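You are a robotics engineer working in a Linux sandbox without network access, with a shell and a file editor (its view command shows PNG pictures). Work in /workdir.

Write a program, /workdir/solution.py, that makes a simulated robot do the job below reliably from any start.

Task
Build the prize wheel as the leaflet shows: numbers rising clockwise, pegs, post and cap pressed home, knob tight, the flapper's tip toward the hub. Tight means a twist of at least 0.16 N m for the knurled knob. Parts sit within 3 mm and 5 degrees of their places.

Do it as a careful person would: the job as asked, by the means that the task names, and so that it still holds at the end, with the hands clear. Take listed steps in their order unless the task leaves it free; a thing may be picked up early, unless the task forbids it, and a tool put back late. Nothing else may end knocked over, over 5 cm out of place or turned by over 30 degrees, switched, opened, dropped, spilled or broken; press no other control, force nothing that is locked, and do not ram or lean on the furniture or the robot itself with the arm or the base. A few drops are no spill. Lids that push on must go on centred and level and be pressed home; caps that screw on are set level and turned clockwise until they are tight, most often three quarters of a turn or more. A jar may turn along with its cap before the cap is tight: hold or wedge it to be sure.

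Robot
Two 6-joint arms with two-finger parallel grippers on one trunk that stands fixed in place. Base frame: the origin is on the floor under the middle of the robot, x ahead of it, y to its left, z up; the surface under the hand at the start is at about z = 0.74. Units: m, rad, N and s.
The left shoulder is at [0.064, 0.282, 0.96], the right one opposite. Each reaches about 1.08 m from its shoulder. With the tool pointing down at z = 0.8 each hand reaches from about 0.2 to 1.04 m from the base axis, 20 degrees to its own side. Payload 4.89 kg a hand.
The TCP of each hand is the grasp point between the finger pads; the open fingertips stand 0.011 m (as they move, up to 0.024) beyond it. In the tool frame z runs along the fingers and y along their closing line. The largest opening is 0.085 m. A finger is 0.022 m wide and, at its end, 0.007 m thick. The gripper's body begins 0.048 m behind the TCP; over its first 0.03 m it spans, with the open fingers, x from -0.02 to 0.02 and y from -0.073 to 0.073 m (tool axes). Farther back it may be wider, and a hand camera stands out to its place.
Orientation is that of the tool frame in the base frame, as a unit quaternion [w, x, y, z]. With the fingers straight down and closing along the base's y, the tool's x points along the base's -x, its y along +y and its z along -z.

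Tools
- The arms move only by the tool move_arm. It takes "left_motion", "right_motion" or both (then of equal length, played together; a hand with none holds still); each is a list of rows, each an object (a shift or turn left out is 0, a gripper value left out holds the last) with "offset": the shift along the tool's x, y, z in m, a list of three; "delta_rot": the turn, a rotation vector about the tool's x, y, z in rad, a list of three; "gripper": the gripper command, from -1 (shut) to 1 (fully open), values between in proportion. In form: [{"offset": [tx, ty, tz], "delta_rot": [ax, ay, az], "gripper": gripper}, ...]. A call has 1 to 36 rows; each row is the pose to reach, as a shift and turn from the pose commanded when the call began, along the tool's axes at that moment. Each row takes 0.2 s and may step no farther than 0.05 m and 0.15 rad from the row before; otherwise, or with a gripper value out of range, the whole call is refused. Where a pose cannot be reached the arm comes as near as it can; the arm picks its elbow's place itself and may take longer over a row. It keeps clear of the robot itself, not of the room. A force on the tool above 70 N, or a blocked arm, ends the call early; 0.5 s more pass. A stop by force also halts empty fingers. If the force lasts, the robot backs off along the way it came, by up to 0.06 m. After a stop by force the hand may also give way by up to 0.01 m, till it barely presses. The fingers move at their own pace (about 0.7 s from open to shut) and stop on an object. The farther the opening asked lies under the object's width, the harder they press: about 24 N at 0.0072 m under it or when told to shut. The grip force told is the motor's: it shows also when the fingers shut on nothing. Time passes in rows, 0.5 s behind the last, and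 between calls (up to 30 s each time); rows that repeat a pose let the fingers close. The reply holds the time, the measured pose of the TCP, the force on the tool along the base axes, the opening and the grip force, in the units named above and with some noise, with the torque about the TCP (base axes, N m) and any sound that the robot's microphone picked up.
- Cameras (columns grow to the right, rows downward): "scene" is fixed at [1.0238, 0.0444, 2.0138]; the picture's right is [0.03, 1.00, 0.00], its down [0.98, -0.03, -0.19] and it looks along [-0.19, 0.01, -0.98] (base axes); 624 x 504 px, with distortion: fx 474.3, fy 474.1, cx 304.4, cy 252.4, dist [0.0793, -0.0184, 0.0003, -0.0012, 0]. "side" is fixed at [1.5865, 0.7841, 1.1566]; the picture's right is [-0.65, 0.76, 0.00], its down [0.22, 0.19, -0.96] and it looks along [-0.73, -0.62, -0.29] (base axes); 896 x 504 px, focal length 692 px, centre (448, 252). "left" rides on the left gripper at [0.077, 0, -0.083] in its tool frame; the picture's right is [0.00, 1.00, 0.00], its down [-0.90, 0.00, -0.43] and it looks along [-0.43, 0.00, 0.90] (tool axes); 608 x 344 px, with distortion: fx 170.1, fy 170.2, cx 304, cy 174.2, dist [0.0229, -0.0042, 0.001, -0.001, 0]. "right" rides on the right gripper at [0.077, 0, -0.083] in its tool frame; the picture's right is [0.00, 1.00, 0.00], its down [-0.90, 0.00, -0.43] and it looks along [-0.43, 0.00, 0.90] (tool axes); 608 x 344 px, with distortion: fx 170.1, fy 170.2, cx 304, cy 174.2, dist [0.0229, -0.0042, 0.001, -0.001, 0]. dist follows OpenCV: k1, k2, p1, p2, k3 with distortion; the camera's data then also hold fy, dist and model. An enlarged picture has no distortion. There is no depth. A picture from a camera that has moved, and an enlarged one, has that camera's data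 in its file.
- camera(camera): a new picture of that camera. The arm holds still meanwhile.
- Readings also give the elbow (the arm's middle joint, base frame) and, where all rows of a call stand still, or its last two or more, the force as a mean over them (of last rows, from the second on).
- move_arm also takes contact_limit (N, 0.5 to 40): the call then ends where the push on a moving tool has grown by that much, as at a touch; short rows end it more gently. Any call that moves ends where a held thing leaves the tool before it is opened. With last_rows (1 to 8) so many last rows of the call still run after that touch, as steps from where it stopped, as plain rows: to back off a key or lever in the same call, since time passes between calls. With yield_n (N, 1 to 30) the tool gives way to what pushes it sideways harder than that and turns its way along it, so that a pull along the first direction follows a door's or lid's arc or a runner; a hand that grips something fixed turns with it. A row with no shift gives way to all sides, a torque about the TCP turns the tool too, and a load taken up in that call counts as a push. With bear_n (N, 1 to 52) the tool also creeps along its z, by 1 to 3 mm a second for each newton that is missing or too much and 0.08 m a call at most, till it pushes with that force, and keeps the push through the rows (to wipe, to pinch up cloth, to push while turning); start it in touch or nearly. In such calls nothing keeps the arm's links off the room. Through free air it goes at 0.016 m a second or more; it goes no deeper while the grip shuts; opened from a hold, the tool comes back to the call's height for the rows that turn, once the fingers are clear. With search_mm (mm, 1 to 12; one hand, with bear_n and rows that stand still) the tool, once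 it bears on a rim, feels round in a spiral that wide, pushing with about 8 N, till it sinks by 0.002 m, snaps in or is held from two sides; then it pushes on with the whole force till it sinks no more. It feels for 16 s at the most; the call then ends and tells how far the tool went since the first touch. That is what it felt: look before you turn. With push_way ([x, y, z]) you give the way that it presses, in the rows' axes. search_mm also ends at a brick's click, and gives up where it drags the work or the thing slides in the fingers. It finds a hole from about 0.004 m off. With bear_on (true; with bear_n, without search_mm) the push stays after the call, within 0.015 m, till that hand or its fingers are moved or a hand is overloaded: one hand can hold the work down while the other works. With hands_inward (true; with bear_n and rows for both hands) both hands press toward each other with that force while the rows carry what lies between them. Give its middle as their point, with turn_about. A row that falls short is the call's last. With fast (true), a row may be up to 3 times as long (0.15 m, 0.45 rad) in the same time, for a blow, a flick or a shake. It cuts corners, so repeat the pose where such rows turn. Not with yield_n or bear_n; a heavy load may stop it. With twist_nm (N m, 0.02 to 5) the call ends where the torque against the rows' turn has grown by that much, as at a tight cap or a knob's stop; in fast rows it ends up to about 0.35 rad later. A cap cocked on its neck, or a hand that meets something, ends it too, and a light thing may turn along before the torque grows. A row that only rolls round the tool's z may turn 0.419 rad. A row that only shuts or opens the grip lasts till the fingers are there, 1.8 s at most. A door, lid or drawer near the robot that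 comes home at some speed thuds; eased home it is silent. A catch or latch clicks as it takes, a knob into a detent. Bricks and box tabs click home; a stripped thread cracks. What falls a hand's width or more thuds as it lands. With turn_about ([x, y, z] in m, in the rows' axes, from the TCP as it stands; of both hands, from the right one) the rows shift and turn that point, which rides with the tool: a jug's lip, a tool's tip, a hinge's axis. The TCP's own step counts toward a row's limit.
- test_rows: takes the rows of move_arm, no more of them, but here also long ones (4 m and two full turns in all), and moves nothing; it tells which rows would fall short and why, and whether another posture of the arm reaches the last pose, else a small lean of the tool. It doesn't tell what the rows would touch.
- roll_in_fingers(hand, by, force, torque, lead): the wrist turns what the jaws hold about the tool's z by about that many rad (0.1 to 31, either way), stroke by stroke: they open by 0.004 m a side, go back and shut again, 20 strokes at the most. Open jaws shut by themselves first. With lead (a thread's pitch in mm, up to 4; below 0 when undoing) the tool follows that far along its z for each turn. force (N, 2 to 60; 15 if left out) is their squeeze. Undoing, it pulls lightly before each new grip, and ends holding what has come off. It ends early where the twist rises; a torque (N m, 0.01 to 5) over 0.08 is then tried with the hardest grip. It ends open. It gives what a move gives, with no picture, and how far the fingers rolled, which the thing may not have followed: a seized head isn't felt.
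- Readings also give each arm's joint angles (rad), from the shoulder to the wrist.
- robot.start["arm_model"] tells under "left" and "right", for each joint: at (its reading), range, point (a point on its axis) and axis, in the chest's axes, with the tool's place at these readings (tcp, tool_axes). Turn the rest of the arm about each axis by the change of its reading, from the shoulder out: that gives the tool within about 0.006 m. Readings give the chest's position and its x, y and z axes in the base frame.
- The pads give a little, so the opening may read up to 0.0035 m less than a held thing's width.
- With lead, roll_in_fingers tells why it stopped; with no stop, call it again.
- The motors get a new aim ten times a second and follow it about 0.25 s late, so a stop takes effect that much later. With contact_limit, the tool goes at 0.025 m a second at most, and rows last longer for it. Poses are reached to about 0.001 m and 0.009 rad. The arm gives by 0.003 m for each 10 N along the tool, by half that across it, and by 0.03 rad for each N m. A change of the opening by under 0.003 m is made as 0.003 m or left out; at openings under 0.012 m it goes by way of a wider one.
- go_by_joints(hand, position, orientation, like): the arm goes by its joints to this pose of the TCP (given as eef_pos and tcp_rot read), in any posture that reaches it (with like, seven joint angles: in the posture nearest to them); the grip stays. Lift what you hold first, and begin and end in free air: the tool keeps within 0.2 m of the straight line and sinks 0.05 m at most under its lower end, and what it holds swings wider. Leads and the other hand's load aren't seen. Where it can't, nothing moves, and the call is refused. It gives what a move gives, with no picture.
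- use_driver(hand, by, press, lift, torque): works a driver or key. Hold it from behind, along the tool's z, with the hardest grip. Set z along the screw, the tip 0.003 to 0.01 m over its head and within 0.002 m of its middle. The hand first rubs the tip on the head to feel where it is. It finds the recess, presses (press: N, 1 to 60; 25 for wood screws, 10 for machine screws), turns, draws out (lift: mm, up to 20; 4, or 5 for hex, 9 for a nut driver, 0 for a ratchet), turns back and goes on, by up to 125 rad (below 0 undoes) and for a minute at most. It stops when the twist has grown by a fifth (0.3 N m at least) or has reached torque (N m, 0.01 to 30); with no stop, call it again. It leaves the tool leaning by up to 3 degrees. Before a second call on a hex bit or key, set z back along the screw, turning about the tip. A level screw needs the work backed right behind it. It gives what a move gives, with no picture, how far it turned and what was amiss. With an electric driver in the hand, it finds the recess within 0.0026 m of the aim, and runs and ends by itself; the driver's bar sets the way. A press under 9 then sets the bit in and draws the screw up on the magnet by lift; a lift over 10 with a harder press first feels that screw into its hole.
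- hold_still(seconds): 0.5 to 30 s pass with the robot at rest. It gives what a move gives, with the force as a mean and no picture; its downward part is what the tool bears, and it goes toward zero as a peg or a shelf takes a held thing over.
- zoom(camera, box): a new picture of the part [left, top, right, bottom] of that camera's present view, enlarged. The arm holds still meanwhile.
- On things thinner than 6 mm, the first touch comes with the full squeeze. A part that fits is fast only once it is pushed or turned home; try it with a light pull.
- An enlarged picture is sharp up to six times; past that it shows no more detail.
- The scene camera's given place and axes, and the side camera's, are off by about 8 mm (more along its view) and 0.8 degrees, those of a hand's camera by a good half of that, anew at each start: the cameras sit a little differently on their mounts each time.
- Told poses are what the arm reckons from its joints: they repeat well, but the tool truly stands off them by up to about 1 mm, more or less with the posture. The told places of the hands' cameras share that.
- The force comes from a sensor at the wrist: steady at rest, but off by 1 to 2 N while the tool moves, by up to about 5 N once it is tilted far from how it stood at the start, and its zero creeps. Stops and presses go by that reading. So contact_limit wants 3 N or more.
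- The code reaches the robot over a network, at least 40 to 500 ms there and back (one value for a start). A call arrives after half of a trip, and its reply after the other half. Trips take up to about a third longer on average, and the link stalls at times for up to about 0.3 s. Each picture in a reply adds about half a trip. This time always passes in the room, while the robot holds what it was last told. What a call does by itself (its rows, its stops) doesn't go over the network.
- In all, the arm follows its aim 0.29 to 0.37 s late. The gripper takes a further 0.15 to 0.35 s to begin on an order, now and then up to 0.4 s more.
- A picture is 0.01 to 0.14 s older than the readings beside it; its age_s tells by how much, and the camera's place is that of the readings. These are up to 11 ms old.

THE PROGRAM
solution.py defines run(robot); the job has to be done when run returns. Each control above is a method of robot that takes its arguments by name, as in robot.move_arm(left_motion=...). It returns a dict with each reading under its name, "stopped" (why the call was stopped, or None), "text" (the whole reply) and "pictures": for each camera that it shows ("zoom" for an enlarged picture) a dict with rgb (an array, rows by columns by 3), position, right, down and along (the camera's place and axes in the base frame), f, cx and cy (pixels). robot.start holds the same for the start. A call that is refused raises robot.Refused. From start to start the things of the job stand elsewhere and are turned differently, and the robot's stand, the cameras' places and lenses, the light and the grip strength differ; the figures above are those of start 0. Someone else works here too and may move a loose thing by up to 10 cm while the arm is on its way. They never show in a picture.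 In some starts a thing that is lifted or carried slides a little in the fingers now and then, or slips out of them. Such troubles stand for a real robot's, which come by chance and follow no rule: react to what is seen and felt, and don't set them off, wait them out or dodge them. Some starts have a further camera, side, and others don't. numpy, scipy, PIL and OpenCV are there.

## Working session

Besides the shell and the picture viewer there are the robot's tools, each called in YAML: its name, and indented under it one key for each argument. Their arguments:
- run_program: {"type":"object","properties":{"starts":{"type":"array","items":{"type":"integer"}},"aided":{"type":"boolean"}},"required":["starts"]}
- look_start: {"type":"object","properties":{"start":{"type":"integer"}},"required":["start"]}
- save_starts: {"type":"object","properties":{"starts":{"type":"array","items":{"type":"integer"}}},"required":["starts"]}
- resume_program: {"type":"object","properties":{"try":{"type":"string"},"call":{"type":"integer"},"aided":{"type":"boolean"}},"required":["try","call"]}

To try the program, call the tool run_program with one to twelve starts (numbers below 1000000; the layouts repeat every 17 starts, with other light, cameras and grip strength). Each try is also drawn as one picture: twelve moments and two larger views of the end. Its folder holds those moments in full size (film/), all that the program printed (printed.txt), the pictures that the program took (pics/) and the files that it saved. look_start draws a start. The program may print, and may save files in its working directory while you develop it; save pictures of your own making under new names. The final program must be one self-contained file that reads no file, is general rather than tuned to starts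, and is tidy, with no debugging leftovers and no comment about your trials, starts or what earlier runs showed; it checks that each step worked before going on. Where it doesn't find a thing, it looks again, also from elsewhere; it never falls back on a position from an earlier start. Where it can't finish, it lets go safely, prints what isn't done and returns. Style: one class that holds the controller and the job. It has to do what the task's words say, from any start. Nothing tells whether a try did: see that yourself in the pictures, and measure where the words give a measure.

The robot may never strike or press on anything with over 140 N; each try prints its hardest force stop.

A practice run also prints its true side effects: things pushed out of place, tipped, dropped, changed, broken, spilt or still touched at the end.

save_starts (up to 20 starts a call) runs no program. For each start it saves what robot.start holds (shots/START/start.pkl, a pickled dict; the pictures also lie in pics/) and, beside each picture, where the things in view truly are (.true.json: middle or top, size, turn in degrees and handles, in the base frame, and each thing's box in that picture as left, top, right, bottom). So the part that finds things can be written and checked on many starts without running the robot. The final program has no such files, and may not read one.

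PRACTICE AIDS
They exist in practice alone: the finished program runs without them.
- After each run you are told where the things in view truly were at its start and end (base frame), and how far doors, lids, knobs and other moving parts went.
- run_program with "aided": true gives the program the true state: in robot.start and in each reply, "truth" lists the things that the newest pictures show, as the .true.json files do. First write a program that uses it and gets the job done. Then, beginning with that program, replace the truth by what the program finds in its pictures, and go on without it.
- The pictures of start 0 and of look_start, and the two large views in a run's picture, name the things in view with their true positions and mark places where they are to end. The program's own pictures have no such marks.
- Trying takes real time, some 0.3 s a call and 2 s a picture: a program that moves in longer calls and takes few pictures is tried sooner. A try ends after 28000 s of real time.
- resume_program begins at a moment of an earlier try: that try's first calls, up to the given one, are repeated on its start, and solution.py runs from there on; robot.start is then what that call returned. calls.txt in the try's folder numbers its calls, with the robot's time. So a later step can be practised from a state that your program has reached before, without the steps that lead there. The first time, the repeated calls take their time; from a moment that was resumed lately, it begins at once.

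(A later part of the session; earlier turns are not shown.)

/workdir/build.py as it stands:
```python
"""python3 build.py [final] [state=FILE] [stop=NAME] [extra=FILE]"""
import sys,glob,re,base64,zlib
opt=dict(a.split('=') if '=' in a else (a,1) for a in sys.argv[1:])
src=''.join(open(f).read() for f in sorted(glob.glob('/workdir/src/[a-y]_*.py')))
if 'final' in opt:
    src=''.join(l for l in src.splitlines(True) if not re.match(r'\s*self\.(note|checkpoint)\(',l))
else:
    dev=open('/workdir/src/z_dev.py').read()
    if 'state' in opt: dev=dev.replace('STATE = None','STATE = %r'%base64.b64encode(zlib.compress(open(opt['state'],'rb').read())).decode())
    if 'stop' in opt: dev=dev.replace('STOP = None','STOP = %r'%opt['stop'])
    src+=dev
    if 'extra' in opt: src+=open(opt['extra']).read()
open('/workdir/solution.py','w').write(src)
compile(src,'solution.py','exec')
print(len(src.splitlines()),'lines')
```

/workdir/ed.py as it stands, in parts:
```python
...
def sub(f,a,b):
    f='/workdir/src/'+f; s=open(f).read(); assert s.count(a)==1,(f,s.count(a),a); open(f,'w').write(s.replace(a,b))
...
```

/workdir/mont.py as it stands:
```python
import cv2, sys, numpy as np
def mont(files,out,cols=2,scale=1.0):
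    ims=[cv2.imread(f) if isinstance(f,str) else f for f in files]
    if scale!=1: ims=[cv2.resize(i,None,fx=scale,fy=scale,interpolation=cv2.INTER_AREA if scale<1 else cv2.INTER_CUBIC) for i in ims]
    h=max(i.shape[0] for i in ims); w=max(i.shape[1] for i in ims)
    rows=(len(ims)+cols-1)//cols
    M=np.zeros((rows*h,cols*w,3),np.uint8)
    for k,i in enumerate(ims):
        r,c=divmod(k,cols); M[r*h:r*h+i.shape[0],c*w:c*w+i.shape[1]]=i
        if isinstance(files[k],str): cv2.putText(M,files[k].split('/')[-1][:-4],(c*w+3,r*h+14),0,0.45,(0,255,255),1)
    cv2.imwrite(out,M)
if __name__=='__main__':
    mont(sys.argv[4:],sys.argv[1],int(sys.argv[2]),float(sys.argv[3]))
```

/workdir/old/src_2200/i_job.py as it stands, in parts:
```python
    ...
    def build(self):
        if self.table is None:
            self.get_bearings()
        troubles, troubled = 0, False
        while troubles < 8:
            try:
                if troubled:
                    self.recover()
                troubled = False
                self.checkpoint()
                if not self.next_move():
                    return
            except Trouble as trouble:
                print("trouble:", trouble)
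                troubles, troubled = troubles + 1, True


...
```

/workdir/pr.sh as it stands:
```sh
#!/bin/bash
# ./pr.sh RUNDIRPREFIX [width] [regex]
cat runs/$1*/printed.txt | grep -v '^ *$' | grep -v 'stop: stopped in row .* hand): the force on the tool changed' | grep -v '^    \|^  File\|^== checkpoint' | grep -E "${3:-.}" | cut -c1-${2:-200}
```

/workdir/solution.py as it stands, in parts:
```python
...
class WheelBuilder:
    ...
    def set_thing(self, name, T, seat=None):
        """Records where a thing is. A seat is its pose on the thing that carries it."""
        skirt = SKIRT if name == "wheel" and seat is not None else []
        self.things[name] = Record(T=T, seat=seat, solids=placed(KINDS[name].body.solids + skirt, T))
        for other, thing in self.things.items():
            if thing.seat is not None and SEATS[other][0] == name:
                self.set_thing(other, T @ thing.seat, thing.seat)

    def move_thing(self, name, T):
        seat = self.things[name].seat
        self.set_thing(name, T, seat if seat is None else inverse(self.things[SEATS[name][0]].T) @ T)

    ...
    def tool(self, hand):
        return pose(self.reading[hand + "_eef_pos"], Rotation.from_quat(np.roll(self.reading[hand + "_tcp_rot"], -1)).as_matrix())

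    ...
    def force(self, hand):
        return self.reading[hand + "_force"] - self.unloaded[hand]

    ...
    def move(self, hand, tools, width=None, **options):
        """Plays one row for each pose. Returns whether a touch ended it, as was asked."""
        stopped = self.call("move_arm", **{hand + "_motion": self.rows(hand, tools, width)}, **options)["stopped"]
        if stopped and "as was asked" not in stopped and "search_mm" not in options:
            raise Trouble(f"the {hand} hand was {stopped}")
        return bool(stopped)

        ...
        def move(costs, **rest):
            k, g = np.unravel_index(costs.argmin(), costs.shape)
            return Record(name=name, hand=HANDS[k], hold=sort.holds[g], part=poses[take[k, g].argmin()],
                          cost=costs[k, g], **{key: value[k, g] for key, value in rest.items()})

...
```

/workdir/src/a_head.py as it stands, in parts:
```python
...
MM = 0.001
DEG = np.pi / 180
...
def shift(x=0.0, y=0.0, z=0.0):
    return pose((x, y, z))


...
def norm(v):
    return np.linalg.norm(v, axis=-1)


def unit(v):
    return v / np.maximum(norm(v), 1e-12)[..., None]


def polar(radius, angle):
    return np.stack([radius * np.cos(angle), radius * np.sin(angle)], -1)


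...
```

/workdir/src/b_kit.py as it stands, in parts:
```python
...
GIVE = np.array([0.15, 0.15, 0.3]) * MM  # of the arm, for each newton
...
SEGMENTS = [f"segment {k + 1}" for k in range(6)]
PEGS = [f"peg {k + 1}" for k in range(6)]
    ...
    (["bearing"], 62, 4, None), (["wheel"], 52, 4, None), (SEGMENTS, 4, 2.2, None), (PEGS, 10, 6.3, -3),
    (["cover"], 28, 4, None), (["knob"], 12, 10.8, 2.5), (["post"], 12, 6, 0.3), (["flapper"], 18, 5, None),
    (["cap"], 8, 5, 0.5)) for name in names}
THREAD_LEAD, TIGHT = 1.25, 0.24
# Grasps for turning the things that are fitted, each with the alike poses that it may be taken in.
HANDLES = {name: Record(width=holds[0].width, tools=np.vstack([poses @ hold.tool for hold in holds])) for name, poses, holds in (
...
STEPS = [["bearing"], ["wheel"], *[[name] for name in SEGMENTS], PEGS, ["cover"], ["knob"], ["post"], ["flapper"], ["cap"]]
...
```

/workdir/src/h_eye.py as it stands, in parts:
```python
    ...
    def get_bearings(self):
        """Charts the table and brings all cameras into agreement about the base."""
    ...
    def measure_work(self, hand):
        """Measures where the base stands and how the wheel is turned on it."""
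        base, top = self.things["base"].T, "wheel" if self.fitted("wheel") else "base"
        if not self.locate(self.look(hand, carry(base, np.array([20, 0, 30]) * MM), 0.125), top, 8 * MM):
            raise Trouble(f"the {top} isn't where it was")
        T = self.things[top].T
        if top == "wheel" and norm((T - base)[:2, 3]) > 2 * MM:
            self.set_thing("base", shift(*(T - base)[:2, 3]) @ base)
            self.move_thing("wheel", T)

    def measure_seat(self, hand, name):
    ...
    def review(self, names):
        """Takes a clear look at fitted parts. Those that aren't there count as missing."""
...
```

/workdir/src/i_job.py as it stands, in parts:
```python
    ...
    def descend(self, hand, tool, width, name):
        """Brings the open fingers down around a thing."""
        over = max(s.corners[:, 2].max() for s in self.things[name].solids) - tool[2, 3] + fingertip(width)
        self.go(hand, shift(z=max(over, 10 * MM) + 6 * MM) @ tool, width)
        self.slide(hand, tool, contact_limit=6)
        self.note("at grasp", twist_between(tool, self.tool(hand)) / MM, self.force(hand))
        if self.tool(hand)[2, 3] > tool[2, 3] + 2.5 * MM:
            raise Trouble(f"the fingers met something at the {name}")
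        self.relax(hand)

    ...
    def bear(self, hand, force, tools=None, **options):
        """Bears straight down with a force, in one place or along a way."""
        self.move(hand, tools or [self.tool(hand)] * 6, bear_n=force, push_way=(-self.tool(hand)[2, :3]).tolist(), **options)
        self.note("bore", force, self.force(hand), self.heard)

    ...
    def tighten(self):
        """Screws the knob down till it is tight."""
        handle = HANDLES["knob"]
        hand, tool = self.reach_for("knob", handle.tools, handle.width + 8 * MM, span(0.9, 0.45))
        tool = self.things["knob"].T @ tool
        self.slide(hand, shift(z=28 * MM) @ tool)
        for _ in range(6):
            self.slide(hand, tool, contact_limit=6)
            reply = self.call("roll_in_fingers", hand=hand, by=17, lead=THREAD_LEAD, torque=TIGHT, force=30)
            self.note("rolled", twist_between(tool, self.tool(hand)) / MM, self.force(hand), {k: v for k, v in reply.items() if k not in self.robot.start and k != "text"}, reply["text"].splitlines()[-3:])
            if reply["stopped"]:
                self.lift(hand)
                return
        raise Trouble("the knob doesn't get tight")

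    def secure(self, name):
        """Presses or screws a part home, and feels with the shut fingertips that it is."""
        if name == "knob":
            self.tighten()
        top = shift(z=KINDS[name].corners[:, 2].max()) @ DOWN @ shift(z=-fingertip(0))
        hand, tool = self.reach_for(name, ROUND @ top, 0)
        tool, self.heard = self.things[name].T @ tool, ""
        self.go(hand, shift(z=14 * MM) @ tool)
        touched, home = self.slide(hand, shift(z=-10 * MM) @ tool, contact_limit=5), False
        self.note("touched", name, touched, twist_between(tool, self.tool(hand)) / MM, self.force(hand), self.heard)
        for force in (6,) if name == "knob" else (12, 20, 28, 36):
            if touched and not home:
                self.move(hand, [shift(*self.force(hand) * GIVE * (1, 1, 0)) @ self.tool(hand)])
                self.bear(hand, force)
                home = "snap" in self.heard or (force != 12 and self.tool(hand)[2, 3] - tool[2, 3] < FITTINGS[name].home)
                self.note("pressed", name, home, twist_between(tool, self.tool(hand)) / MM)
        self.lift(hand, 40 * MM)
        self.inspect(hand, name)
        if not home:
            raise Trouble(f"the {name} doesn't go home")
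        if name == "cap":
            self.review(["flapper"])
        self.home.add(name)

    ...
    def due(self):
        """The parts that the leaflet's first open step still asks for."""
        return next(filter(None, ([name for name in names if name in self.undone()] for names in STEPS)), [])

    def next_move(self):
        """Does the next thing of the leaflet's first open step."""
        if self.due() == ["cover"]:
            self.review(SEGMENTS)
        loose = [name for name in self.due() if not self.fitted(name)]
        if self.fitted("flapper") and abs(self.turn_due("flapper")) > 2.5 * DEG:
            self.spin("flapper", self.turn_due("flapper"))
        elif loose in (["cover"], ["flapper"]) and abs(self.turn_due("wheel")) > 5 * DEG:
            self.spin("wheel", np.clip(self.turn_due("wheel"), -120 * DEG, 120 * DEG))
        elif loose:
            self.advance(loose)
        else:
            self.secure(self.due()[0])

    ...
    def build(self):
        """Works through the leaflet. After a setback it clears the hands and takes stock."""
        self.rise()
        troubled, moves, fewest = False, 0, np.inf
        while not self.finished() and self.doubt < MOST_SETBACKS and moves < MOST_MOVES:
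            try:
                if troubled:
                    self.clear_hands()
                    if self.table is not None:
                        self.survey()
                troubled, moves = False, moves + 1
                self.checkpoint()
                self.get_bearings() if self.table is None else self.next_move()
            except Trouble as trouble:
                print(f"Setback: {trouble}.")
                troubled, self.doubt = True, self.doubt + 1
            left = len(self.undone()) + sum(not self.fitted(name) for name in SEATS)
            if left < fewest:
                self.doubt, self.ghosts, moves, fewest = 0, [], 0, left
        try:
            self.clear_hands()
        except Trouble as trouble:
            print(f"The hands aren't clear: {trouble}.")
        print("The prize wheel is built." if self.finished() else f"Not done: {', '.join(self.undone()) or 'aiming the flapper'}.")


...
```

```bash
cd /workdir; cat src/d_arm.py; ./pr.sh 019_start19 150 'locate peg|plan peg' | head -24
```

```text
    # ------------------------------------------------------------ the arms and the room around them

    @staticmethod
    def joints_for(hand, tools):
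        """Pan, lift, elbow, pitch, bend and roll that give the tool these poses, elbow up."""
        x, z, place = (tools[..., :3, k] * MIRROR[hand] for k in (0, 2, 3))
        wrist = place - HAND_LENGTH * z - SHOULDER
        pan = np.arctan2(wrist[..., 1], wrist[..., 0]) - np.arcsin(WRIST_ASIDE / np.maximum(norm(wrist[..., :2]), WRIST_ASIDE))
        out = np.stack([np.cos(pan), np.sin(pan), 0 * pan], -1)
        bend = np.arccos(np.clip((z * np.cross(UP, out)).sum(-1), -1, 1))
        pitch = np.arctan2(-(z * out).sum(-1), -z[..., 2])
        back = np.sin(pitch)[..., None] * UP - np.cos(pitch)[..., None] * out
        far, high = ((wrist + WRIST_LINK * back) * out).sum(-1), wrist[..., 2] + WRIST_LINK * back[..., 2]
        elbow = np.arccos(np.clip((far ** 2 + high ** 2 - UPPER_ARM ** 2 - FOREARM ** 2) / (2 * UPPER_ARM * FOREARM), -1, 1))
        lift = np.arctan2(far, high) - np.arctan2(FOREARM * np.sin(elbow), UPPER_ARM + FOREARM * np.cos(elbow))
        roll = np.arctan2((z * np.cross(back, x)).sum(-1), (back * x).sum(-1))
        return np.stack([pan, lift, elbow, pitch, bend, roll], -1)

    @staticmethod
    def arm_at(hand, joints):
        """The tool's poses at rows of joints, and the centres of the spheres that fill the arm."""
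        (s1, s2, _, s4, s5, s6), (c1, c2, _, c4, c5, c6) = np.sin(joints).T[..., None], np.cos(joints).T[..., None]
        slope = joints[:, 1:3].sum(1)[:, None]
        out, aside = np.c_[c1, s1, 0 * c1], np.c_[-s1, c1, 0 * c1]
        upper, fore = UPPER_ARM * (s2 * out + c2 * UP), FOREARM * (np.sin(slope) * out + np.cos(slope) * UP)
        link = c4 * out - s4 * UP
        z = c5 * aside - s5 * (s4 * out + c4 * UP)
        x = -c6 * link - s6 * np.cross(z, link)
        limbs = np.stack([upper, fore, aside, WRIST_LINK * link], 1)
        place = SHOULDER + upper + fore + WRIST_ASIDE * aside + WRIST_LINK * link + HAND_LENGTH * z
        x, z, place = (v * MIRROR[hand] for v in (x, z, place))
        tools = np.tile(np.eye(4), (len(joints), 1, 1))
        tools[:, :3] = np.stack([x, np.cross(z, x), z, place], -1)
        return tools, (SHOULDER + ARM_SPHERES[:, :4] @ limbs) * MIRROR[hand]

    def in_range(self, joints):
        return ((joints > JOINT_LIMITS[0]) & (joints < JOINT_LIMITS[1])).all(-1)

    def solids(self, without=()):
        return [s for name, thing in self.things.items() if name not in without for s in thing.solids]

    def room(self, hand, tools, spheres, solids, most=12 * MM):
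        """The free room around each sphere of the hand and the arm, at each pose of the tool."""
        centres = np.concatenate([spheres[:, :3] @ tools[:, :3, :3].transpose(0, 2, 1) + tools[:, None, :3, 3],
                                  self.arm_at(hand, self.joints_for(hand, tools))[1]], 1)
        radii = np.r_[spheres[:, 3], ARM_SPHERES[:, 4]]
        other = [s for low in (0, -0.12) for s in placed(HAND, shift(z=low) @ PARKED[HANDS[hand == "left"]])]
        room = gaps(solids + other, centres.reshape(-1, 3), np.tile(radii, len(tools)), most).reshape(centres.shape[:2])
        over_table = centres[..., 2] - radii - TABLE - np.where(radii > 40 * MM, 15 * MM, 0)
        return np.where((over_table < 0) | (radii > 20 * MM), np.minimum(room, over_table), room)

    def effort(self, hand, tools, width, solids):
        """How awkward it is to bring the tool straight down to each pose; infinite where it can't be done."""
        joints, above = self.joints_for(hand, tools), self.joints_for(hand, shift(z=HOVER) @ tools)
        able = self.in_range(joints) & self.in_range(above) & (np.abs(joints - above)[:, 5] < 1)
        cost = np.full(len(tools), np.inf)
        if able.any():
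            spheres = hand_spheres(width)
            wanted = np.r_[np.maximum(2 * MM + 0.08 * norm(spheres[:, :3]), 5 * MM), [26 * MM] * len(ARM_SPHERES)]
            room = self.room(hand, tools[able], spheres, solids, 26 * MM)
            tight = np.maximum(1 - room / wanted, 0) ** 3
            _, _, elbow, _, bend, roll = joints[able].T
            posture = 0.02 * roll ** 2 + 0.3 * (bend - np.pi / 2) ** 2 + 2 * np.maximum(elbow - 2.2, 0) \
                + 2 * np.maximum(0.55 - np.minimum(elbow, above[able, 2]), 0)
            blocked = (room < np.where(wanted > 20 * MM, -3 * MM, 0.8 * MM)).any(1)
            cost[able] = np.where(blocked, np.inf, posture + 0.1 * tight.sum(1) + 1.5 * tight[:, wanted > 8 * MM].max(1)
                                  + GRAZE_COST * (room.min(1) < 0.8 * MM))
        return cost + 0.4 * self.doubt * self.chance.random(len(cost))

    def possible(self, hand, tool, width, solids):
        """Whether a pose that differs a little from the planned one will still do."""
        return self.in_range(self.joints_for(hand, tool)) and self.room(hand, tool[None], hand_spheres(width), solids).min() > -4 * MM

    @staticmethod
    def line(start, goal):
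        twist = twist_between(start, goal)
        count = int(max(norm(twist[:3]) / (5 * MM), norm(twist[3:]) / 0.03)) + 1
        return np.array([nudged(start, twist * k / count) for k in range(count + 1)])

    def column(self, hand, tool, height):
        """The joints that raise the tool to a height: straight up, but inward where the arm is too short."""
        joints = self.joints_for(hand, self.line(tool, shift(z=max(height - tool[2, 3], 0)) @ tool))
        joints[:, 1:3] += np.maximum(min(0.3, joints[0, 2]) - joints[:, 2:3], 0) * (-0.48, 1)
        return joints

    def load_spheres(self):
        """Spheres, in the tool's frame, around the part that is held."""
        edges = KINDS[self.held.name].body.edges[:, :3]
        points = carry(self.held.grip, edges[::len(edges) // 100 + 1])
        return np.c_[points, np.full(len(points), 1 * MM)]

    def route(self, hand, goal, width):
        """The lowest free way to the goal: up, over by the joints, and down."""
        start, spheres, solids = self.tool(hand), hand_spheres(width), self.solids()
        if self.held and self.held.hand == hand:
            spheres, solids = np.vstack([spheres, self.load_spheres()]), self.solids([self.held.name])
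        ways = []
        for height in TABLE + np.array([0.0, 0.1, 0.13, 0.16, 0.2, 0.25, 0.31, 0.38, 0.45]):
            up, down = self.column(hand, start, height), self.column(hand, goal, height)[::-1]
            count = int(np.abs(down[0] - up[-1]) @ (1, 0.7, 0.5, 0.4, 0.3, 0.15) / 0.012) + 2
            way = self.arm_at(hand, np.vstack([up, np.linspace(up[-1], down[0], count), down]))[0]
            room = self.room(hand, way, spheres, solids + GROUND, WAY_ROOM).min(1)
            gone = np.r_[0, np.cumsum(norm(np.diff(way[:, :3, 3], axis=0)))]
            wanted = np.minimum(np.minimum(room[0] + 0.1 * gone, room[-1] + 0.1 * (gone[-1] - gone)), WAY_ROOM)
            ways.append(((room - wanted).min(), room.min() - min(room[0], room[-1], 3 * MM), way))
            if ways[-1][0] > -2 * MM:
                return way
        _, spare, way = max(ways, key=lambda entry: entry[1] + 0.1 * entry[0])
        if spare < -2 * MM:
            raise Trouble(f"the {hand} hand has no free way")
        return way

[58 96s] plan peg 2 right  tilt 0 w10 cost 2.5 turn 0 [ 0.61 -0.54]
[61 106s] locate peg 2 0.9503 (652.7 -71.7 4.9 h53.1 t90.0) v006
[183 306s] plan peg 2 right  tilt 45 w10 cost 0.3 turn 0 
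[186 315s] locate peg 2 0.9948 (609.5 -543.5 4.8 h-30.4 t90.0) v042
[203 327s] plan peg 1 right  tilt 35 w10 cost 0.5 turn 0 
[205 341s] locate peg 1 0.9758 (625.2 -647.9 4.9 h-29.9 t90.0) v043
[219 360s] plan peg 5 right  tilt 25 w10 cost 1.2 turn 0 
[222 370s] locate peg 5 0.8609 (670.0 -204.6 4.8 h71.7 t90.0) v048
[247 400s] plan peg 3 right  tilt 45 w10 cost 0.6 turn 0 
[249 412s] locate peg 3 0.9688 (609.6 -546.9 4.9 h-29.1 t90.0) v052
[266 424s] plan peg 4 right  tilt 0 w36 cost 2.9 turn 0 [0.59 0.23]
[268 439s] locate peg 4 0.9811 (694.7 71.6 4.9 h-167.3 t90.0) v053
[277 459s] plan peg 4 left  tilt 45 w10 cost 0.9 turn 0 
[280 469s] locate peg 4 0.8383 (588.8 229.1 4.8 h-0.3 t90.0) v054
[293 487s] plan peg 2 left  tilt 0 w10 cost 2.7 turn 0 [0.61 0.31]
[295 493s] locate peg 2 0.9481 (844.2 46.8 4.8 h23.3 t90.0) v059
[303 507s] plan peg 2 left  tilt 45 w10 cost 0.3 turn 0 
[305 510s] locate peg 2 0.8293 (607.6 302.6 4.8 h-0.0 t90.0) v060
[318 528s] plan peg 6 right  tilt 20 w10 cost 2.8 turn 0 [ 0.59 -0.6 ]
[321 537s] locate peg 6 0.699 (573.4 -147.8 4.8 h-141.3 t90.0) v065
[329 552s] plan peg 6 right  tilt 45 w10 cost 0.3 turn 0 
[331 554s] locate peg 6 0.9875 (591.9 -603.6 4.9 h-30.3 t90.0) v067
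[345 575s] plan peg 3 right  tilt 0 w36 cost 2.8 turn 0 [ 0.63 -0.41]
[347 579s] locate peg 3 0.9661 (630.5 -517.6 4.9 h118.7 t90.0) v072
```

```bash
cd /workdir; cat view/e1.py; python3 mont.py view/m.png 3 0.8 runs/019_start17*/v146*.jpg runs/019_start17*/v152*.jpg runs/019_start17*/v154*.jpg; cat ed.py
```

```text
STEPS[:] = STEPS[:2] + [PEGS[:2]] + STEPS[9:]
import re
def sub(f,a,b):
    f='/workdir/src/'+f; s=open(f).read(); assert s.count(a)==1,(f,s.count(a),a); open(f,'w').write(s.replace(a,b))
def swap(f,name,new):
    f='/workdir/src/'+f; s=open(f).read()
    m=re.search(r'    def %s\(.*?(?=\n    def |\n    @static|\n    # ---|\n\ndef |\Z)'%name,s,re.S); assert m,name
    open(f,'w').write(s[:m.start()]+new.lstrip('\n')+('\n' if m.end()==len(s) else '')+s[m.end():])
```

View /workdir/view/m.png

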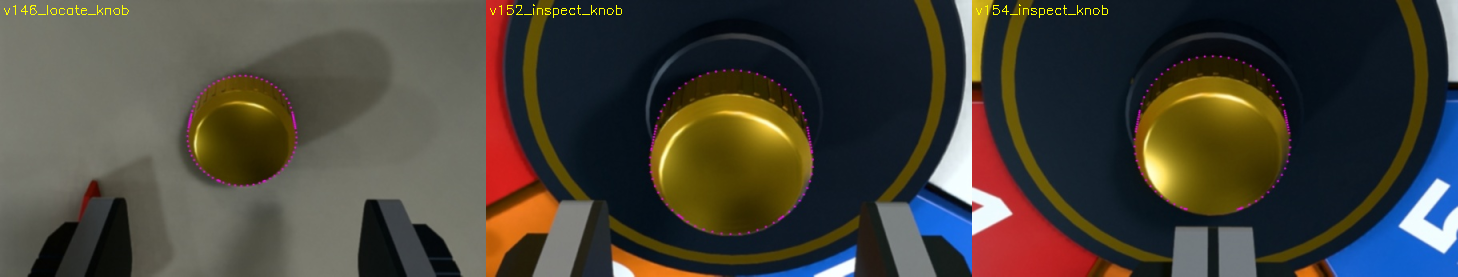

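```bash
cd /workdir; python3 - <<'E'
from ed import *
sub('b_kit.py','(["knob"], 12, 10.8, 2.5)','(["knob"], 12, 10.8, 6)')
sub('b_kit.py','THREAD_LEAD, TIGHT = 1.25, 0.24\n','''THREAD_LEAD, TIGHT, WHEEL_PLAY = 1.25, 0.24, 0.7 * MM
# The pushes that a part gets till it is home: the force, and the radius of a circling that frees it if it is cocked.
PUSHES = [(12, 0), (20, 0), (22, 0.8 * MM), (28, 1.4 * MM), (36, 2 * MM)]
''')
sub('h_eye.py','''        if top == "wheel" and norm((T - base)[:2, 3]) > 2 * MM:
            self.set_thing("base", shift(*(T - base)[:2, 3]) @ base)
            self.move_thing("wheel", T)
''','''        off = (T - base)[:2, 3]
        if top == "wheel" and norm(off) > WHEEL_PLAY:
            self.set_thing("base", shift(*off - WHEEL_PLAY * unit(off)) @ base)
            self.move_thing("wheel", T)
''')
sub('i_job.py','''        for force in (6,) if name == "knob" else (12, 20, 28, 36):
            if touched and not home:
                self.move(hand, [shift(*self.force(hand) * GIVE * (1, 1, 0)) @ self.tool(hand)])
                self.bear(hand, force)
''','''        for force, radius in [(6, 0)] if name == "knob" else PUSHES:
            if touched and not home:
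                self.move(hand, [shift(*self.force(hand) * GIVE * (1, 1, 0)) @ self.tool(hand)])
                circle = [shift(*at) @ self.tool(hand) for at in polar(radius, np.arange(13) * 30 * DEG) if radius]
                self.bear(hand, force, [self.tool(hand)] * 3 + circle + [self.tool(hand)] * 3)
''')
sub('i_job.py',''', self.force(hand), {k: v for k, v in reply.items() if k not in self.robot.start and k != "text"}, reply["text"].splitlines()[-3:])''',''', self.force(hand))''')
sub('i_job.py','''                self.get_bearings() if self.table is None else self.next_move()
''','''                self.next_move()
''')
sub('i_job.py','''        if self.due() == ["cover"]:
            self.review(SEGMENTS)
''','''        if self.table is None:
            self.get_bearings()
        if self.due() == ["cover"]:
            self.review(SEGMENTS)
''')
E
grep -n "def unit" -A3 src/a_head.py; grep -n "def polar" -A3 src/a_head.py
cat > view/e1.py <<'E'

STEPS[:] = STEPS[:3] + [STEPS[6], PEGS[:4]] + STEPS[11:]
E
python3 build.py extra=view/e1.py; python3 -c "
import solution as s; print(s.STEPS)"
```

```text
70:def unit(v):
71-    return v / np.maximum(norm(v), 1e-12)[..., None]
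72-
73-
74:def polar(radius, angle):
75-    return np.stack([radius * np.cos(angle), radius * np.sin(angle)], -1)
76-
77-
1777 lines
[['bearing'], ['wheel'], ['segment 1'], ['segment 5'], ['peg 1', 'peg 2', 'peg 3', 'peg 4'], ['post'], ['flapper'], ['cap']]
```

run_program:
  starts: [21,22,23,24]

```text
start 21: the program ran to its end; ended at 799 s after 481 calls; force stops 0; side effects: none; picture: runs/020_start21/film.png
truly, at the start (base frame, m): thrust bearing middle [0.838, 0.269, 0.745], turned 108.0 degrees; wooden wheel middle [0.964, -0.426, 0.752], turned -37.0 degrees; red segment middle [0.999, 0.02, 0.746], turned 147.0 degrees; yellow segment middle [0.733, 0.332, 0.746], turned 89.0 degrees; green segment middle [0.987, 0.363, 0.746], turned 11.0 degrees; white segment middle [0.522, 0.197, 0.746], turned 96.0 degrees; blue segment middle [0.538, 0.331, 0.746], turned 1.0 degrees; orange segment middle [0.694, 0.094, 0.746], turned 75.0 degrees; hub cover middle [0.707, -0.469, 0.748], turned 95.0 degrees; red flapper middle [0.604, -0.012, 0.745], turned 180.0 degrees; brass peg middle [0.665, -0.068, 0.745], turned -98.0 degrees; brass peg middle [0.751, -0.353, 0.745], turned -67.0 degrees; brass peg middle [0.914, -0.071, 0.745], turned 105.0 degrees; brass peg middle [0.702, -0.293, 0.745], turned 158.0 degrees; brass peg middle [0.431, -0.411, 0.745], turned 151.0 degrees; brass peg middle [0.83, 0.078, 0.745], turned 52.0 degrees
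truly, at the end (base frame, m): thrust bearing middle [0.79, -0.14, 0.767], turned 72.0 degrees; wooden wheel middle [0.79, -0.139, 0.784], turned -29.0 degrees; red segment middle [0.853, -0.175, 0.79], turned 61.0 degrees; yellow segment middle [0.733, 0.332, 0.746], turned 89.0 degrees; green segment middle [0.987, 0.363, 0.746], turned 11.0 degrees; white segment middle [0.522, 0.197, 0.746], turned 96.0 degrees; blue segment middle [0.789, -0.068, 0.79], turned -179.0 degrees; orange segment middle [0.694, 0.094, 0.746], turned 75.0 degrees; hub cover middle [0.707, -0.469, 0.748], turned 95.0 degrees; red flapper middle [0.79, -0.013, 0.801], turned 89.0 degrees; brass peg middle [0.665, -0.068, 0.745], turned -98.0 degrees; brass peg middle [0.736, -0.234, 0.792], turned 107.0 degrees; brass peg middle [0.681, -0.14, 0.792], turned -33.0 degrees; brass peg middle [0.702, -0.293, 0.745], turned 158.0 degrees; brass peg middle [0.844, -0.045, 0.792], turned 4.0 degrees; brass peg middle [0.899, -0.139, 0.792], turned 46.0 degrees
05 [ 0.25  0.88 -0.09  0.    0.    1.5 ]
== checkpoint 468 real 1350
[470 782s] locate wheel 0.9173 (790.2 -139.7 31.8 h0.3 t0.0) v106
[471 782s] inspect flapper 0.7089 (790.8 2.2 56.2 h-87.3 t0.0) v107 [  0.55   0.51  -0.09   0.     0.   -12.75]
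[473 786s] at grasp [ 0.63 -0.   -0.02  0.    0.   -0.05] [0.1 0.6 0.2]
[475 788s] turned [0.1 0.3 0.2] [-0.12, 0.11, -0.01]
[478 792s] locate wheel 0.9289 (790.4 -139.5 31.8 h0.3 t0.0) v108
[479 792s] inspect flapper 0.8508 (790.7 2.1 56.2 h-91.8 t0.0) v109 [  0.58   0.45  -0.12   0.     0.   -22.63]
The prize wheel is built.
real 1376 s, 481 calls

start 22: the program ran to its end; ended at 539 s after 373 calls; force stops 0; side effects: none; picture: runs/020_start22/film.png
truly, at the start (base frame, m): thrust bearing middle [0.85, 0.263, 0.745], turned -99.0 degrees; wooden wheel middle [0.938, -0.329, 0.752], turned 37.0 degrees; red segment middle [0.725, 0.292, 0.746], turned 81.0 degrees; yellow segment middle [0.621, 0.488, 0.746], turned -3.0 degrees; green segment middle [0.739, 0.47, 0.746], turned 27.0 degrees; white segment middle [0.502, 0.32, 0.746], turned -56.0 degrees; blue segment middle [0.603, 0.367, 0.746], turned 96.0 degrees; orange segment middle [0.946, 0.374, 0.746], turned -178.0 degrees; hub cover middle [0.558, -0.486, 0.748], turned -159.0 degrees; red flapper middle [0.916, 0.045, 0.745], turned 127.0 degrees; brass peg middle [0.516, -0.255, 0.745], turned 11.0 degrees; brass peg middle [0.622, -0.347, 0.745], turned 167.0 degrees; brass peg middle [0.884, -0.02, 0.745], turned 70.0 degrees; brass peg middle [0.871, -0.072, 0.745], turned 68.0 degrees; brass peg middle [0.687, -0.17, 0.745], turned 28.0 degrees; brass peg middle [0.903, -0.119, 0.745], turned 44.0 degrees
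truly, at the end (base frame, m): thrust bearing middle [0.74, -0.04, 0.767], turned -125.0 degrees; wooden wheel middle [0.74, -0.04, 0.784], turned 149.0 degrees; red segment middle [0.802, -0.077, 0.79], turned 58.0 degrees; yellow segment middle [0.621, 0.488, 0.746], turned -3.0 degrees; green segment middle [0.739, 0.47, 0.746], turned 27.0 degrees; white segment middle [0.502, 0.32, 0.746], turned -56.0 degrees; blue segment middle [0.742, 0.032, 0.79], turned 179.0 degrees; orange segment middle [0.946, 0.374, 0.746], turned -178.0 degrees; hub cover middle [0.558, -0.486, 0.748], turned -159.0 degrees; red flapper middle [0.74, 0.087, 0.801], turned 90.0 degrees; brass peg middle [0.797, 0.054, 0.792], turned -49.0 degrees; brass peg middle [0.622, -0.347, 0.745], turned 167.0 degrees; brass peg middle [0.884, -0.02, 0.745], turned 70.0 degrees; brass peg middle [0.849, -0.042, 0.792], turned -20.0 degrees; brass peg middle [0.631, -0.037, 0.792], turned -53.0 degrees; brass peg middle [0.688, 0.056, 0.792], turned -142.0 degrees
 now l
[361 523s] touched cap True [ 0.04 -0.59  0.2  -4.39 -0.84 -0.11] [ 0.6  0.5 -0.5] snap
[363 526s] bore 12 [-2.1 -1.3 10.3] snap
[363 526s] pressed cap True [ 0.14 -0.19 -0.4  -3.18 -2.43 -0.11]
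[368 530s] locate wheel 0.9799 (740.7 -39.9 31.6 h178.9 t0.0) v091
[369 530s] inspect cap 0.963 (740.4 101.8 67.4 h89.9 t0.9) v092 [ -0.28  -0.09   0.86  -3.24 -15.24   0.  ]
[371 534s] locate wheel 0.9485 (740.7 -40.0 31.6 h178.9 t0.0) v093
[372 534s] inspect flapper 0.967 (740.2 101.3 56.6 h-90.3 t0.0) v094 [ 0.8  -0.01  0.06  0.    0.   -0.35]
The prize wheel is built.
real 963 s, 373 calls

start 23: the program ran to its end; ended at 686 s after 532 calls; force stops 0; side effects: none; picture: runs/020_start23/film.png
truly, at the start (base frame, m): thrust bearing middle [0.653, 0.111, 0.745], turned -78.0 degrees; wooden wheel middle [0.82, -0.474, 0.752], turned 84.0 degrees; red segment middle [0.911, 0.077, 0.746], turned 167.0 degrees; yellow segment middle [0.555, 0.198, 0.746], turned -64.0 degrees; green segment middle [0.847, 0.216, 0.746], turned -19.0 degrees; white segment middle [0.686, 0.203, 0.746], turned -17.0 degrees; blue segment middle [1.002, 0.364, 0.746], turned -14.0 degrees; orange segment middle [1.036, 0.174, 0.746], turned 97.0 degrees; hub cover middle [0.595, -0.476, 0.748], turned 112.0 degrees; red flapper middle [0.795, 0.104, 0.745], turned -69.0 degrees; brass peg middle [0.666, -0.08, 0.745], turned 93.0 degrees; brass peg middle [0.704, 0.066, 0.745], turned 81.0 degrees; brass peg middle [0.607, -0.039, 0.745], turned -126.0 degrees; brass peg middle [0.591, 0.047, 0.745], turned 158.0 degrees; brass peg middle [0.741, 0.063, 0.745], turned -80.0 degrees; brass peg middle [0.726, 0.12, 0.745], turned -157.0 degrees
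truly, at the end (base frame, m): thrust bearing middle [0.79, -0.14, 0.767], turned -58.0 degrees; wooden wheel middle [0.79, -0.14, 0.784], turned 34.0 degrees; red segment middle [0.855, -0.171, 0.79], turned 64.0 degrees; yellow segment middle [0.555, 0.198, 0.746], turned -64.0 degrees; green segment middle [0.847, 0.216, 0.746], turned -19.0 degrees; white segment middle [0.686, 0.203, 0.746], turned -17.0 degrees; blue segment middle [0.785, -0.068, 0.79], turned -176.0 degrees; orange segment middle [1.036, 0.174, 0.746], turned 97.0 degrees; hub cover middle [0.595, -0.476, 0.748], turned 112.0 degrees; red flapper middle [0.79, -0.013, 0.801], turned 91.0 degrees; brass peg middle [0.741, -0.237, 0.792], turned 110.0 degrees; brass peg middle [0.838, -0.042, 0.792], turned 18.0 degrees; brass peg middle [0.681, -0.147, 0.792], turned 94.0 degrees; brass peg middle [0.591, 0.047, 0.745], turned 158.0 degrees; brass peg middle [0.899, -0.132, 0.792], turned 52.0 degrees; brass peg middle [0.852, -0.031, 0.745], turned 158.0 degrees
he commanded pose now li
[520 671s] touched cap True [ 0.13 -0.11  0.63  1.6  -1.2   5.25] [ 0.8 -0.2  1.9] 
[522 674s] bore 12 [-2.1  0.8 11.8] snap
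[522 674s] pressed cap True [ 0.33 -0.21 -0.87  0.4  -2.8   5.25]
[527 678s] locate wheel 0.9518 (789.9 -139.5 31.3 h3.6 t0.0) v108
[528 678s] inspect cap 1 (790.4 2.6 66.4 h91.1 t0.6) v109 [ 0.08 -0.01  0.25 -3.31 -9.32 -0.  ]
[530 681s] locate wheel 0.9416 (790.0 -139.4 31.2 h3.8 t0.0) v110
[531 681s] inspect flapper 0.9753 (789.7 2.6 56.0 h-89.3 t0.0) v111 [-0.09 -0.63 -0.16  0.    0.   -7.24]
The prize wheel is built.
real 1167 s, 532 calls

start 24: the program ran to its end; ended at 472 s after 457 calls; force stops 0; side effects: none; picture: runs/020_start24/film.png
truly, at the start (base frame, m): thrust bearing middle [0.666, 0.153, 0.745], turned -102.0 degrees; wooden wheel middle [0.957, -0.355, 0.752], turned 163.0 degrees; red segment middle [0.879, 0.238, 0.746], turned 107.0 degrees; yellow segment middle [1.06, 0.324, 0.746], turned -113.0 degrees; green segment middle [0.88, 0.374, 0.746], turned -176.0 degrees; white segment middle [0.566, 0.213, 0.746], turned 70.0 degrees; blue segment middle [0.706, 0.347, 0.746], turned -32.0 degrees; orange segment middle [1.069, 0.171, 0.746], turned -86.0 degrees; hub cover middle [0.509, -0.391, 0.748], turned 26.0 degrees; red flapper middle [0.606, 0.109, 0.745], turned -100.0 degrees; brass peg middle [0.625, 0.043, 0.745], turned 107.0 degrees; brass peg middle [0.757, -0.34, 0.745], turned 28.0 degrees; brass peg middle [0.952, -0.033, 0.745], turned -34.0 degrees; brass peg middle [0.672, -0.142, 0.745], turned -96.0 degrees; brass peg middle [0.658, -0.335, 0.745], turned -93.0 degrees; brass peg middle [0.699, -0.298, 0.745], turned 88.0 degrees
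truly, at the end (base frame, m): thrust bearing middle [0.79, -0.09, 0.767], turned -132.0 degrees; wooden wheel middle [0.79, -0.09, 0.784], turned 179.0 degrees; red segment middle [0.754, -0.027, 0.79], turned -151.0 degrees; yellow segment middle [1.06, 0.324, 0.746], turned -113.0 degrees; green segment middle [0.88, 0.374, 0.746], turned -176.0 degrees; white segment middle [0.566, 0.213, 0.746], turned 70.0 degrees; blue segment middle [0.753, -0.151, 0.79], turned -31.0 degrees; orange segment middle [1.069, 0.171, 0.746], turned -86.0 degrees; hub cover middle [0.509, -0.391, 0.748], turned 26.0 degrees; red flapper middle [0.606, 0.109, 0.745], turned -100.0 degrees; brass peg middle [0.791, 0.019, 0.792], turned 134.0 degrees; brass peg middle [0.788, -0.199, 0.792], turned -120.0 degrees; brass peg middle [0.883, -0.145, 0.792], turned 171.0 degrees; brass peg middle [0.672, -0.142, 0.745], turned -96.0 degrees; brass peg middle [0.885, -0.036, 0.797], turned -121.0 degrees; brass peg middle [0.699, -0.298, 0.745], turned 88.0 degrees
] left
== checkpoint 394 real 852
Setback: no hand can get at the peg 4.
[395 386s] work wheel 0.912 (789.3 -88.8 31.7 h89.2 t0.0)
[405 386s] seek ['peg 6'] left
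== checkpoint 415 real 878
Setback: no hand can get at the peg 4.
[416 386s] work wheel 0.9089 (789.4 -88.8 31.7 h89.2 t0.0)
[426 386s] seek ['peg 6'] left
== checkpoint 436 real 903
Setback: no hand can get at the peg 4.
[437 386s] work wheel 0.9038 (789.3 -88.8 31.7 h89.2 t0.0)
[447 386s] seek ['peg 6'] left
== checkpoint 457 real 929
Setback: no hand can get at the peg 4.
Not done: peg 4, post, flapper, cap.
real 929 s, 457 calls
```

```bash
cd /workdir; ./pr.sh 020_start24 150 'Setback|plan|down|pressed|searched' | head -44; for s in 21 22 23; do echo == $s; ./pr.sh 020_start$s 130 'Setback|pressed|down (post|flap|cap)|inspect flapper|searched|turned' | cut -c1-110; done
```

```text
[44 62s] plan bearing right  tilt 0 w48 cost 0.2 turn 0 
[55 90s] down bearing True 49.22 [ 0.3 -0.2  0.1] [ 0.39 -0.3  49.22  3.96  3.57 -1.97]
[60 98s] down bearing True -0.1791 [-0.9  0.1  2.6] [-0.08  0.13 -0.18  2.01  3.82  5.04]
[64 101s] plan peg 3 right  tilt -40 w36 cost 2.8 turn 0 [ 0.7  -0.46]
[74 120s] plan wheel right  tilt -12 w38 cost 0.2 turn 0 
[84 138s] down wheel True -0.2298 [-1.1  0.3  2.8] [ 0.9   0.18 -0.23  0.13 -2.27  5.51]
[91 145s] plan segment 1 left  tilt 0 w53 cost 0.1 turn 0 
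[103 168s] down segment 1 True 0.3932 [0.4 0.  2.5] [-0.23 -0.37  0.39  1.69  1.3   1.49]
[107 171s] plan segment 5 left  tilt -12 w53 cost 0.3 turn 0 
[118 188s] down segment 5 True 0.3826 [-0.8 -0.4 -0.3] [ 1.08 -0.04  0.38 -2.29  0.88  2.08]
[122 191s] plan peg 3 right  tilt 45 w10 cost 0.3 turn 0 
[135 217s] down peg 3 True 3.224 [-0.6  0.7  0.9] [-0.69  0.86  3.09 -0.45 -8.65  3.43]
[139 220s] plan peg 1 right  tilt 35 w10 cost 0.4 turn 0 
[150 239s] down peg 1 True 3.645 [0.3 0.8 0.8] [ 0.25 -0.3   3.66 -2.26 -2.94  1.79]
[154 242s] plan peg 2 left  tilt 45 w10 cost 0.4 turn 0 
[167 267s] down peg 2 True 2.356 [-0.2 -0.7  1.8] [-0.36 -0.89  2.3  -2.9  -0.46  3.03]
[171 270s] plan peg 4 right  tilt 45 w10 cost 0.5 turn 0 
Setback: the peg 4 slipped out of the fingers.
[202 292s] plan peg 4 right  tilt 45 w10 cost 0.9 turn 0 
[214 323s] down peg 4 True 3.408 [-0.3 -0.1  0.8] [-0.12 -0.56  3.38  1.64 -4.85 -3.48]
[225 334s] pressed peg 1 False [ 0.83 -0.09  0.11 -7.08 -4.22 -2.19]
[227 337s] pressed peg 1 False [ 1.63 -0.29 -0.29 -5.67 -8.47 -2.19]
[229 342s] pressed peg 1 True [ 1.73 -0.39 -4.39 -7.09 -9.88 -2.19]
[242 355s] pressed peg 2 False [ 0.21  1.   -0.19  1.96 -4.02 -5.6 ]
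[244 358s] pressed peg 2 True [ 0.91  0.4  -4.39 -0.48 -7.19 -8.4 ]
[257 371s] pressed peg 3 False [ 0.26  0.52  0.14 -5.65 -5.66 -2.27]
[259 374s] pressed peg 3 True [ 0.66  1.32 -4.56 -5.65 -8.49 -0.86]
Setback: no hand can get at the peg 4.
Setback: no hand can get at the peg 4.
Setback: no hand can get at the peg 4.
Setback: no hand can get at the peg 4.
Setback: no hand can get at the peg 4.
Setback: no hand can get at the peg 4.
Setback: no hand can get at the peg 4.
Setback: no hand can get at the peg 4.
Setback: no hand can get at the peg 4.
Setback: no hand can get at the peg 4.
== 21
Setback: the peg 3 isn't where it was.
[208 385s] pressed peg 1 False [ 0.47 -0.67 -0.17 -2.78 -0.54  3.88]
[210 388s] pressed peg 1 True [ 0.67 -0.37 -4.57 -2.23 -3.32  3.88]
[223 404s] pressed peg 2 False [ 0.91 -0.47 -0.26 -2.67 -5.37  1.48]
[225 407s] pressed peg 2 True [ 1.11 -0.07 -4.66 -2.67 -9.85  0.59]
[239 430s] pressed peg 3 False [ 1.    0.17 -0.4   0.37 -1.96  1.56]
[241 433s] pressed peg 3 True [ 1.2   0.17 -4.6   1.12 -5.89  1.56]
[254 448s] pressed peg 4 False [ 0.9  -0.03 -0.12 -1.22 -4.3   1.83]
[256 452s] pressed peg 4 True [ 0.9  -0.03 -4.32 -0.48 -8.24  1.83]
[274 478s] down post True 1.571 [ 0.  -0.2  1.4] [ 0.26 -0.02  1.57  0.95 -1.19 -1.13]
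[285 491s] pressed post False [ 1.06  0.15  0.89  4.92 -6.62 -1.13]
[287 494s] pressed post True [  0.76   0.25  -0.31   4.62 -11.08  -1.13]
[299 512s] turned [ 1.1 -4.4  0.8] [-0.2, 0.0, 0.02]
[315 541s] down flapper True -0.4101 [ 0.2 -0.4  0.8] [ 0.36  0.27 -0.41  2.93 -2.43  2.26]
[319 545s] inspect flapper 0.9292 (790.8 2.5 56.3 h-89.6 t0.0) v077 [ 0.02  0.28 -0.12  0.    0.    1.94]
[331 564s] down cap True 1.342 [ 0.3 -0.3  1.3] [ 0.55  0.04  1.34  0.41 -0.09  1.27]
[342 577s] pressed cap False [-0.29 -0.27  1.17  1.21 -6.21 -5.29]
[344 580s] pressed cap False [-0.09 -0.37  1.07 -1.03 -7.93 -3.05]
[346 586s] pressed cap False [-0.29 -0.27  1.07 -1.28 -9.91 -3.05]
[348 592s] pressed cap False [ -0.09  -0.27   0.97  -1.54 -11.91  -5.29]
[350 597s] pressed cap False [ -0.09  -0.17   0.87  -4.55 -19.58  -5.29]
Setback: the cap doesn't go home.
[375 632s] pressed cap False [-0.29  0.33  0.87  1.28 -6.19  2.99]
[377 635s] pressed cap False [ 0.21  0.13  0.97 -0.45 -7.2   2.99]
[379 640s] pressed cap False [  0.61  -0.17   0.87   1.56 -10.66   2.99]
[381 646s] pressed cap False [  0.61  -0.17   0.87   1.84 -15.12   2.99]
[383 652s] pressed cap False [  0.61  -0.07   0.77   2.84 -16.85   2.99]
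Setback: the cap doesn't go home.
[408 686s] pressed cap False [ 0.23  0.3   0.97  4.38  0.91 -4.55]
[410 689s] pressed cap False [ 0.03  0.5   0.87  2.84 -4.89 -2.62]
[412 695s] pressed cap False [-0.07  0.3   0.87  2.84 -4.89 -2.62]
[414 700s] pressed cap False [-0.07  0.5   0.77 -0.12 -8.25 -2.62]
[416 706s] pressed cap False [  0.03   0.4    0.67   0.78 -12.63  -2.62]
Setback: the cap doesn't go home.
[442 741s] pressed cap False [-0.37  0.1   1.07  1.42 -4.24 -1.41]
[444 744s] pressed cap False [-0.17  0.2   0.67  2.84 -5.65 -1.41]
[446 750s] pressed cap False [  0.13   0.4    0.67   0.02 -11.32  -1.41]
[448 756s] pressed cap True [  0.03   0.4    0.47  -2.8  -14.15  -1.41]
[457 765s] inspect flapper 0.6653 (790.9 2.5 56.3 h-92.9 t0.0) v101 [  0.18   0.61  -0.04   0.     0.   -57.37
[460 769s] inspect flapper 0.7282 (790.6 2.3 56.4 h-89.9 t0.0) v103 [ 0.35  0.32  0.04  0.    0.   53.77]
[464 776s] turned [-0.4  0.5  0.1] [-0.12, 0.1, 0.0]
[468 779s] inspect flapper 0.8125 (791.2 2.5 56.2 h-86.6 t0.0) v105 [ 0.25  0.88 -0.09  0.    0.    1.5 ]
[471 782s] inspect flapper 0.7089 (790.8 2.2 56.2 h-87.3 t0.0) v107 [  0.55   0.51  -0.09   0.     0.   -12.75
[475 788s] turned [0.1 0.3 0.2] [-0.12, 0.11, -0.01]
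[479 792s] inspect flapper 0.8508 (790.7 2.1 56.2 h-91.8 t0.0) v109 [  0.58   0.45  -0.12   0.     0.   -22.63
== 22
[212 332s] pressed peg 1 False [ 0.91 -0.58 -0.17 -7.15 -0.93  1.64]
[214 335s] pressed peg 1 True [ 1.61 -0.38 -5.07 -8.92 -4.52  1.64]
[228 354s] pressed peg 2 False [ 0.94  0.4  -0.22  0.68 -8.22 -2.5 ]
[230 357s] pressed peg 2 True [ 1.14  0.7  -4.52  2.58 -7.57 -2.5 ]
[243 369s] pressed peg 3 False [ 0.74  0.81 -0.28  3.83 -5.03  3.21]
[245 372s] pressed peg 3 True [ 1.04  0.61 -4.58  4.48 -6.92  3.21]
[258 385s] pressed peg 4 False [ 0.64  0.9   0.04  1.2  -5.88  1.44]
[260 388s] pressed peg 4 False [ 1.04  0.5  -0.26  3.56 -7.44  3.81]
[262 394s] pressed peg 4 False [  1.54   0.2   -0.36   0.04 -10.2    3.81]
[264 399s] pressed peg 4 False [  1.74  -0.2   -0.66   2.4  -11.75   1.44]
[266 404s] pressed peg 4 True [  2.54  -0.2   -5.26   3.2  -15.67   1.44]
[284 426s] down post True 0.8127 [-0.9  0.2  1.9] [-0.58 -0.46  0.81  0.01  4.02 -3.95]
[295 436s] pressed post False [ 0.45  0.12  0.72  3.05 -7.39  4.22]
[297 439s] pressed post True [ 0.25  0.12  0.02  4.14 -4.78  4.22]
[309 455s] turned [-0.6 -0.3  0.2] [-0.02, 0.1, 0.01]
[318 465s] turned [-4.2  0.3  0.8] [-0.05, 0.13, -0.01]
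[335 491s] down flapper True -0.2125 [-0.4  0.8  1.1] [ 0.19  0.37 -0.2  -3.01  3.27  0.83]
[339 494s] inspect flapper 0.8909 (740.5 102.3 56.4 h-90.2 t0.0) v082 [ 0.79  0.17 -0.11  0.    0.   -2.3 ]
[352 515s] down cap True 0.9723 [ 0.4 -0.3  2.2] [ 1.03  0.33  0.97  0.68  2.68 -0.11]
[363 526s] pressed cap True [ 0.14 -0.19 -0.4  -3.18 -2.43 -0.11]
[372 534s] inspect flapper 0.967 (740.2 101.3 56.6 h-90.3 t0.0) v094 [ 0.8  -0.01  0.06  0.    0.   -0.35]
== 23
Setback: the bearing isn't where it was.
Setback: the bearing isn't where it was.
[104 166s] searched bearing -0.4467 [-0.1  0.2  1.9] [ 0.4  -0.73 -0.45 -2.27 -0.33 19.92]
[211 332s] turned [0.1 0.5 0.4] [-0.03, 0.05, 0.02]
Setback: the peg 2 isn't in its seat.
[290 434s] pressed peg 1 False [ 0.74 -0.26  1.53 -1.65 -4.16  2.91]
[292 437s] pressed peg 1 False [ 0.54  0.04  1.13 -1.48 -6.15  2.91]
[294 442s] pressed peg 1 False [ 0.74  0.54  0.73  0.51 -5.98  2.91]
[296 447s] pressed peg 1 False [ 0.54  1.04  0.43  0.68 -7.97  2.91]
[298 453s] pressed peg 1 True [  0.14   1.94  -4.07   3.19 -13.78   2.91]
[311 466s] pressed peg 2 False [ 0.87 -0.22  0.97 -0.2  -3.99  2.06]
[313 468s] pressed peg 2 True [ 1.17  0.68 -3.23 -0.31 -5.99  2.06]
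[326 481s] pressed peg 3 False [ 1.24 -0.15  1.15 -0.28 -5.99  4.2 ]
[328 484s] pressed peg 3 True [ 0.84 -0.15 -2.75  1.72 -6.09  4.2 ]
[341 496s] pressed peg 4 False [ 1.58 -0.06  1.41  2.51 -5.81  2.51]
[343 499s] pressed peg 4 True [ 1.68  0.14 -2.99  2.68 -7.8   2.51]
[362 527s] down post True 13.1 [0.  0.1 1.6] [ 0.61  0.37 13.1   2.03 -1.57  2.25]
[368 532s] down post True 0.4549 [-0.4 -0.4  2.6] [ 0.03 -0.44  0.45 -0.19 -0.08 -4.56]
Setback: the post isn't in its seat.
[464 593s] pressed post False [ 0.42 -0.13  2.67  1.02 -1.72 -0.66]
[466 596s] pressed post True [ 0.32 -0.33  1.57 -1.72 -1.02 -0.66]
[478 614s] turned [ 1.9 -2.  -2.9] [-0.07, -0.08, 0.0]
[495 643s] down flapper True 0.2448 [-0.4  0.8  1.2] [-0.15 -0.24  0.24  4.06  7.51 -3.71]
[499 646s] inspect flapper 0.7786 (789.6 2.0 56.4 h-88.9 t0.0) v099 [-0.19 -0.18  0.08  0.    0.    0.33]
[511 663s] down cap True 1.573 [ 0.1 -0.8  0.9] [ 0.21 -0.27  1.57  3.86 -4.39 -4.75]
[522 674s] pressed cap True [ 0.33 -0.21 -0.87  0.4  -2.8   5.25]
[531 681s] inspect flapper 0.9753 (789.7 2.6 56.0 h-89.3 t0.0) v111 [-0.09 -0.63 -0.16  0.    0.   -7.24]
```

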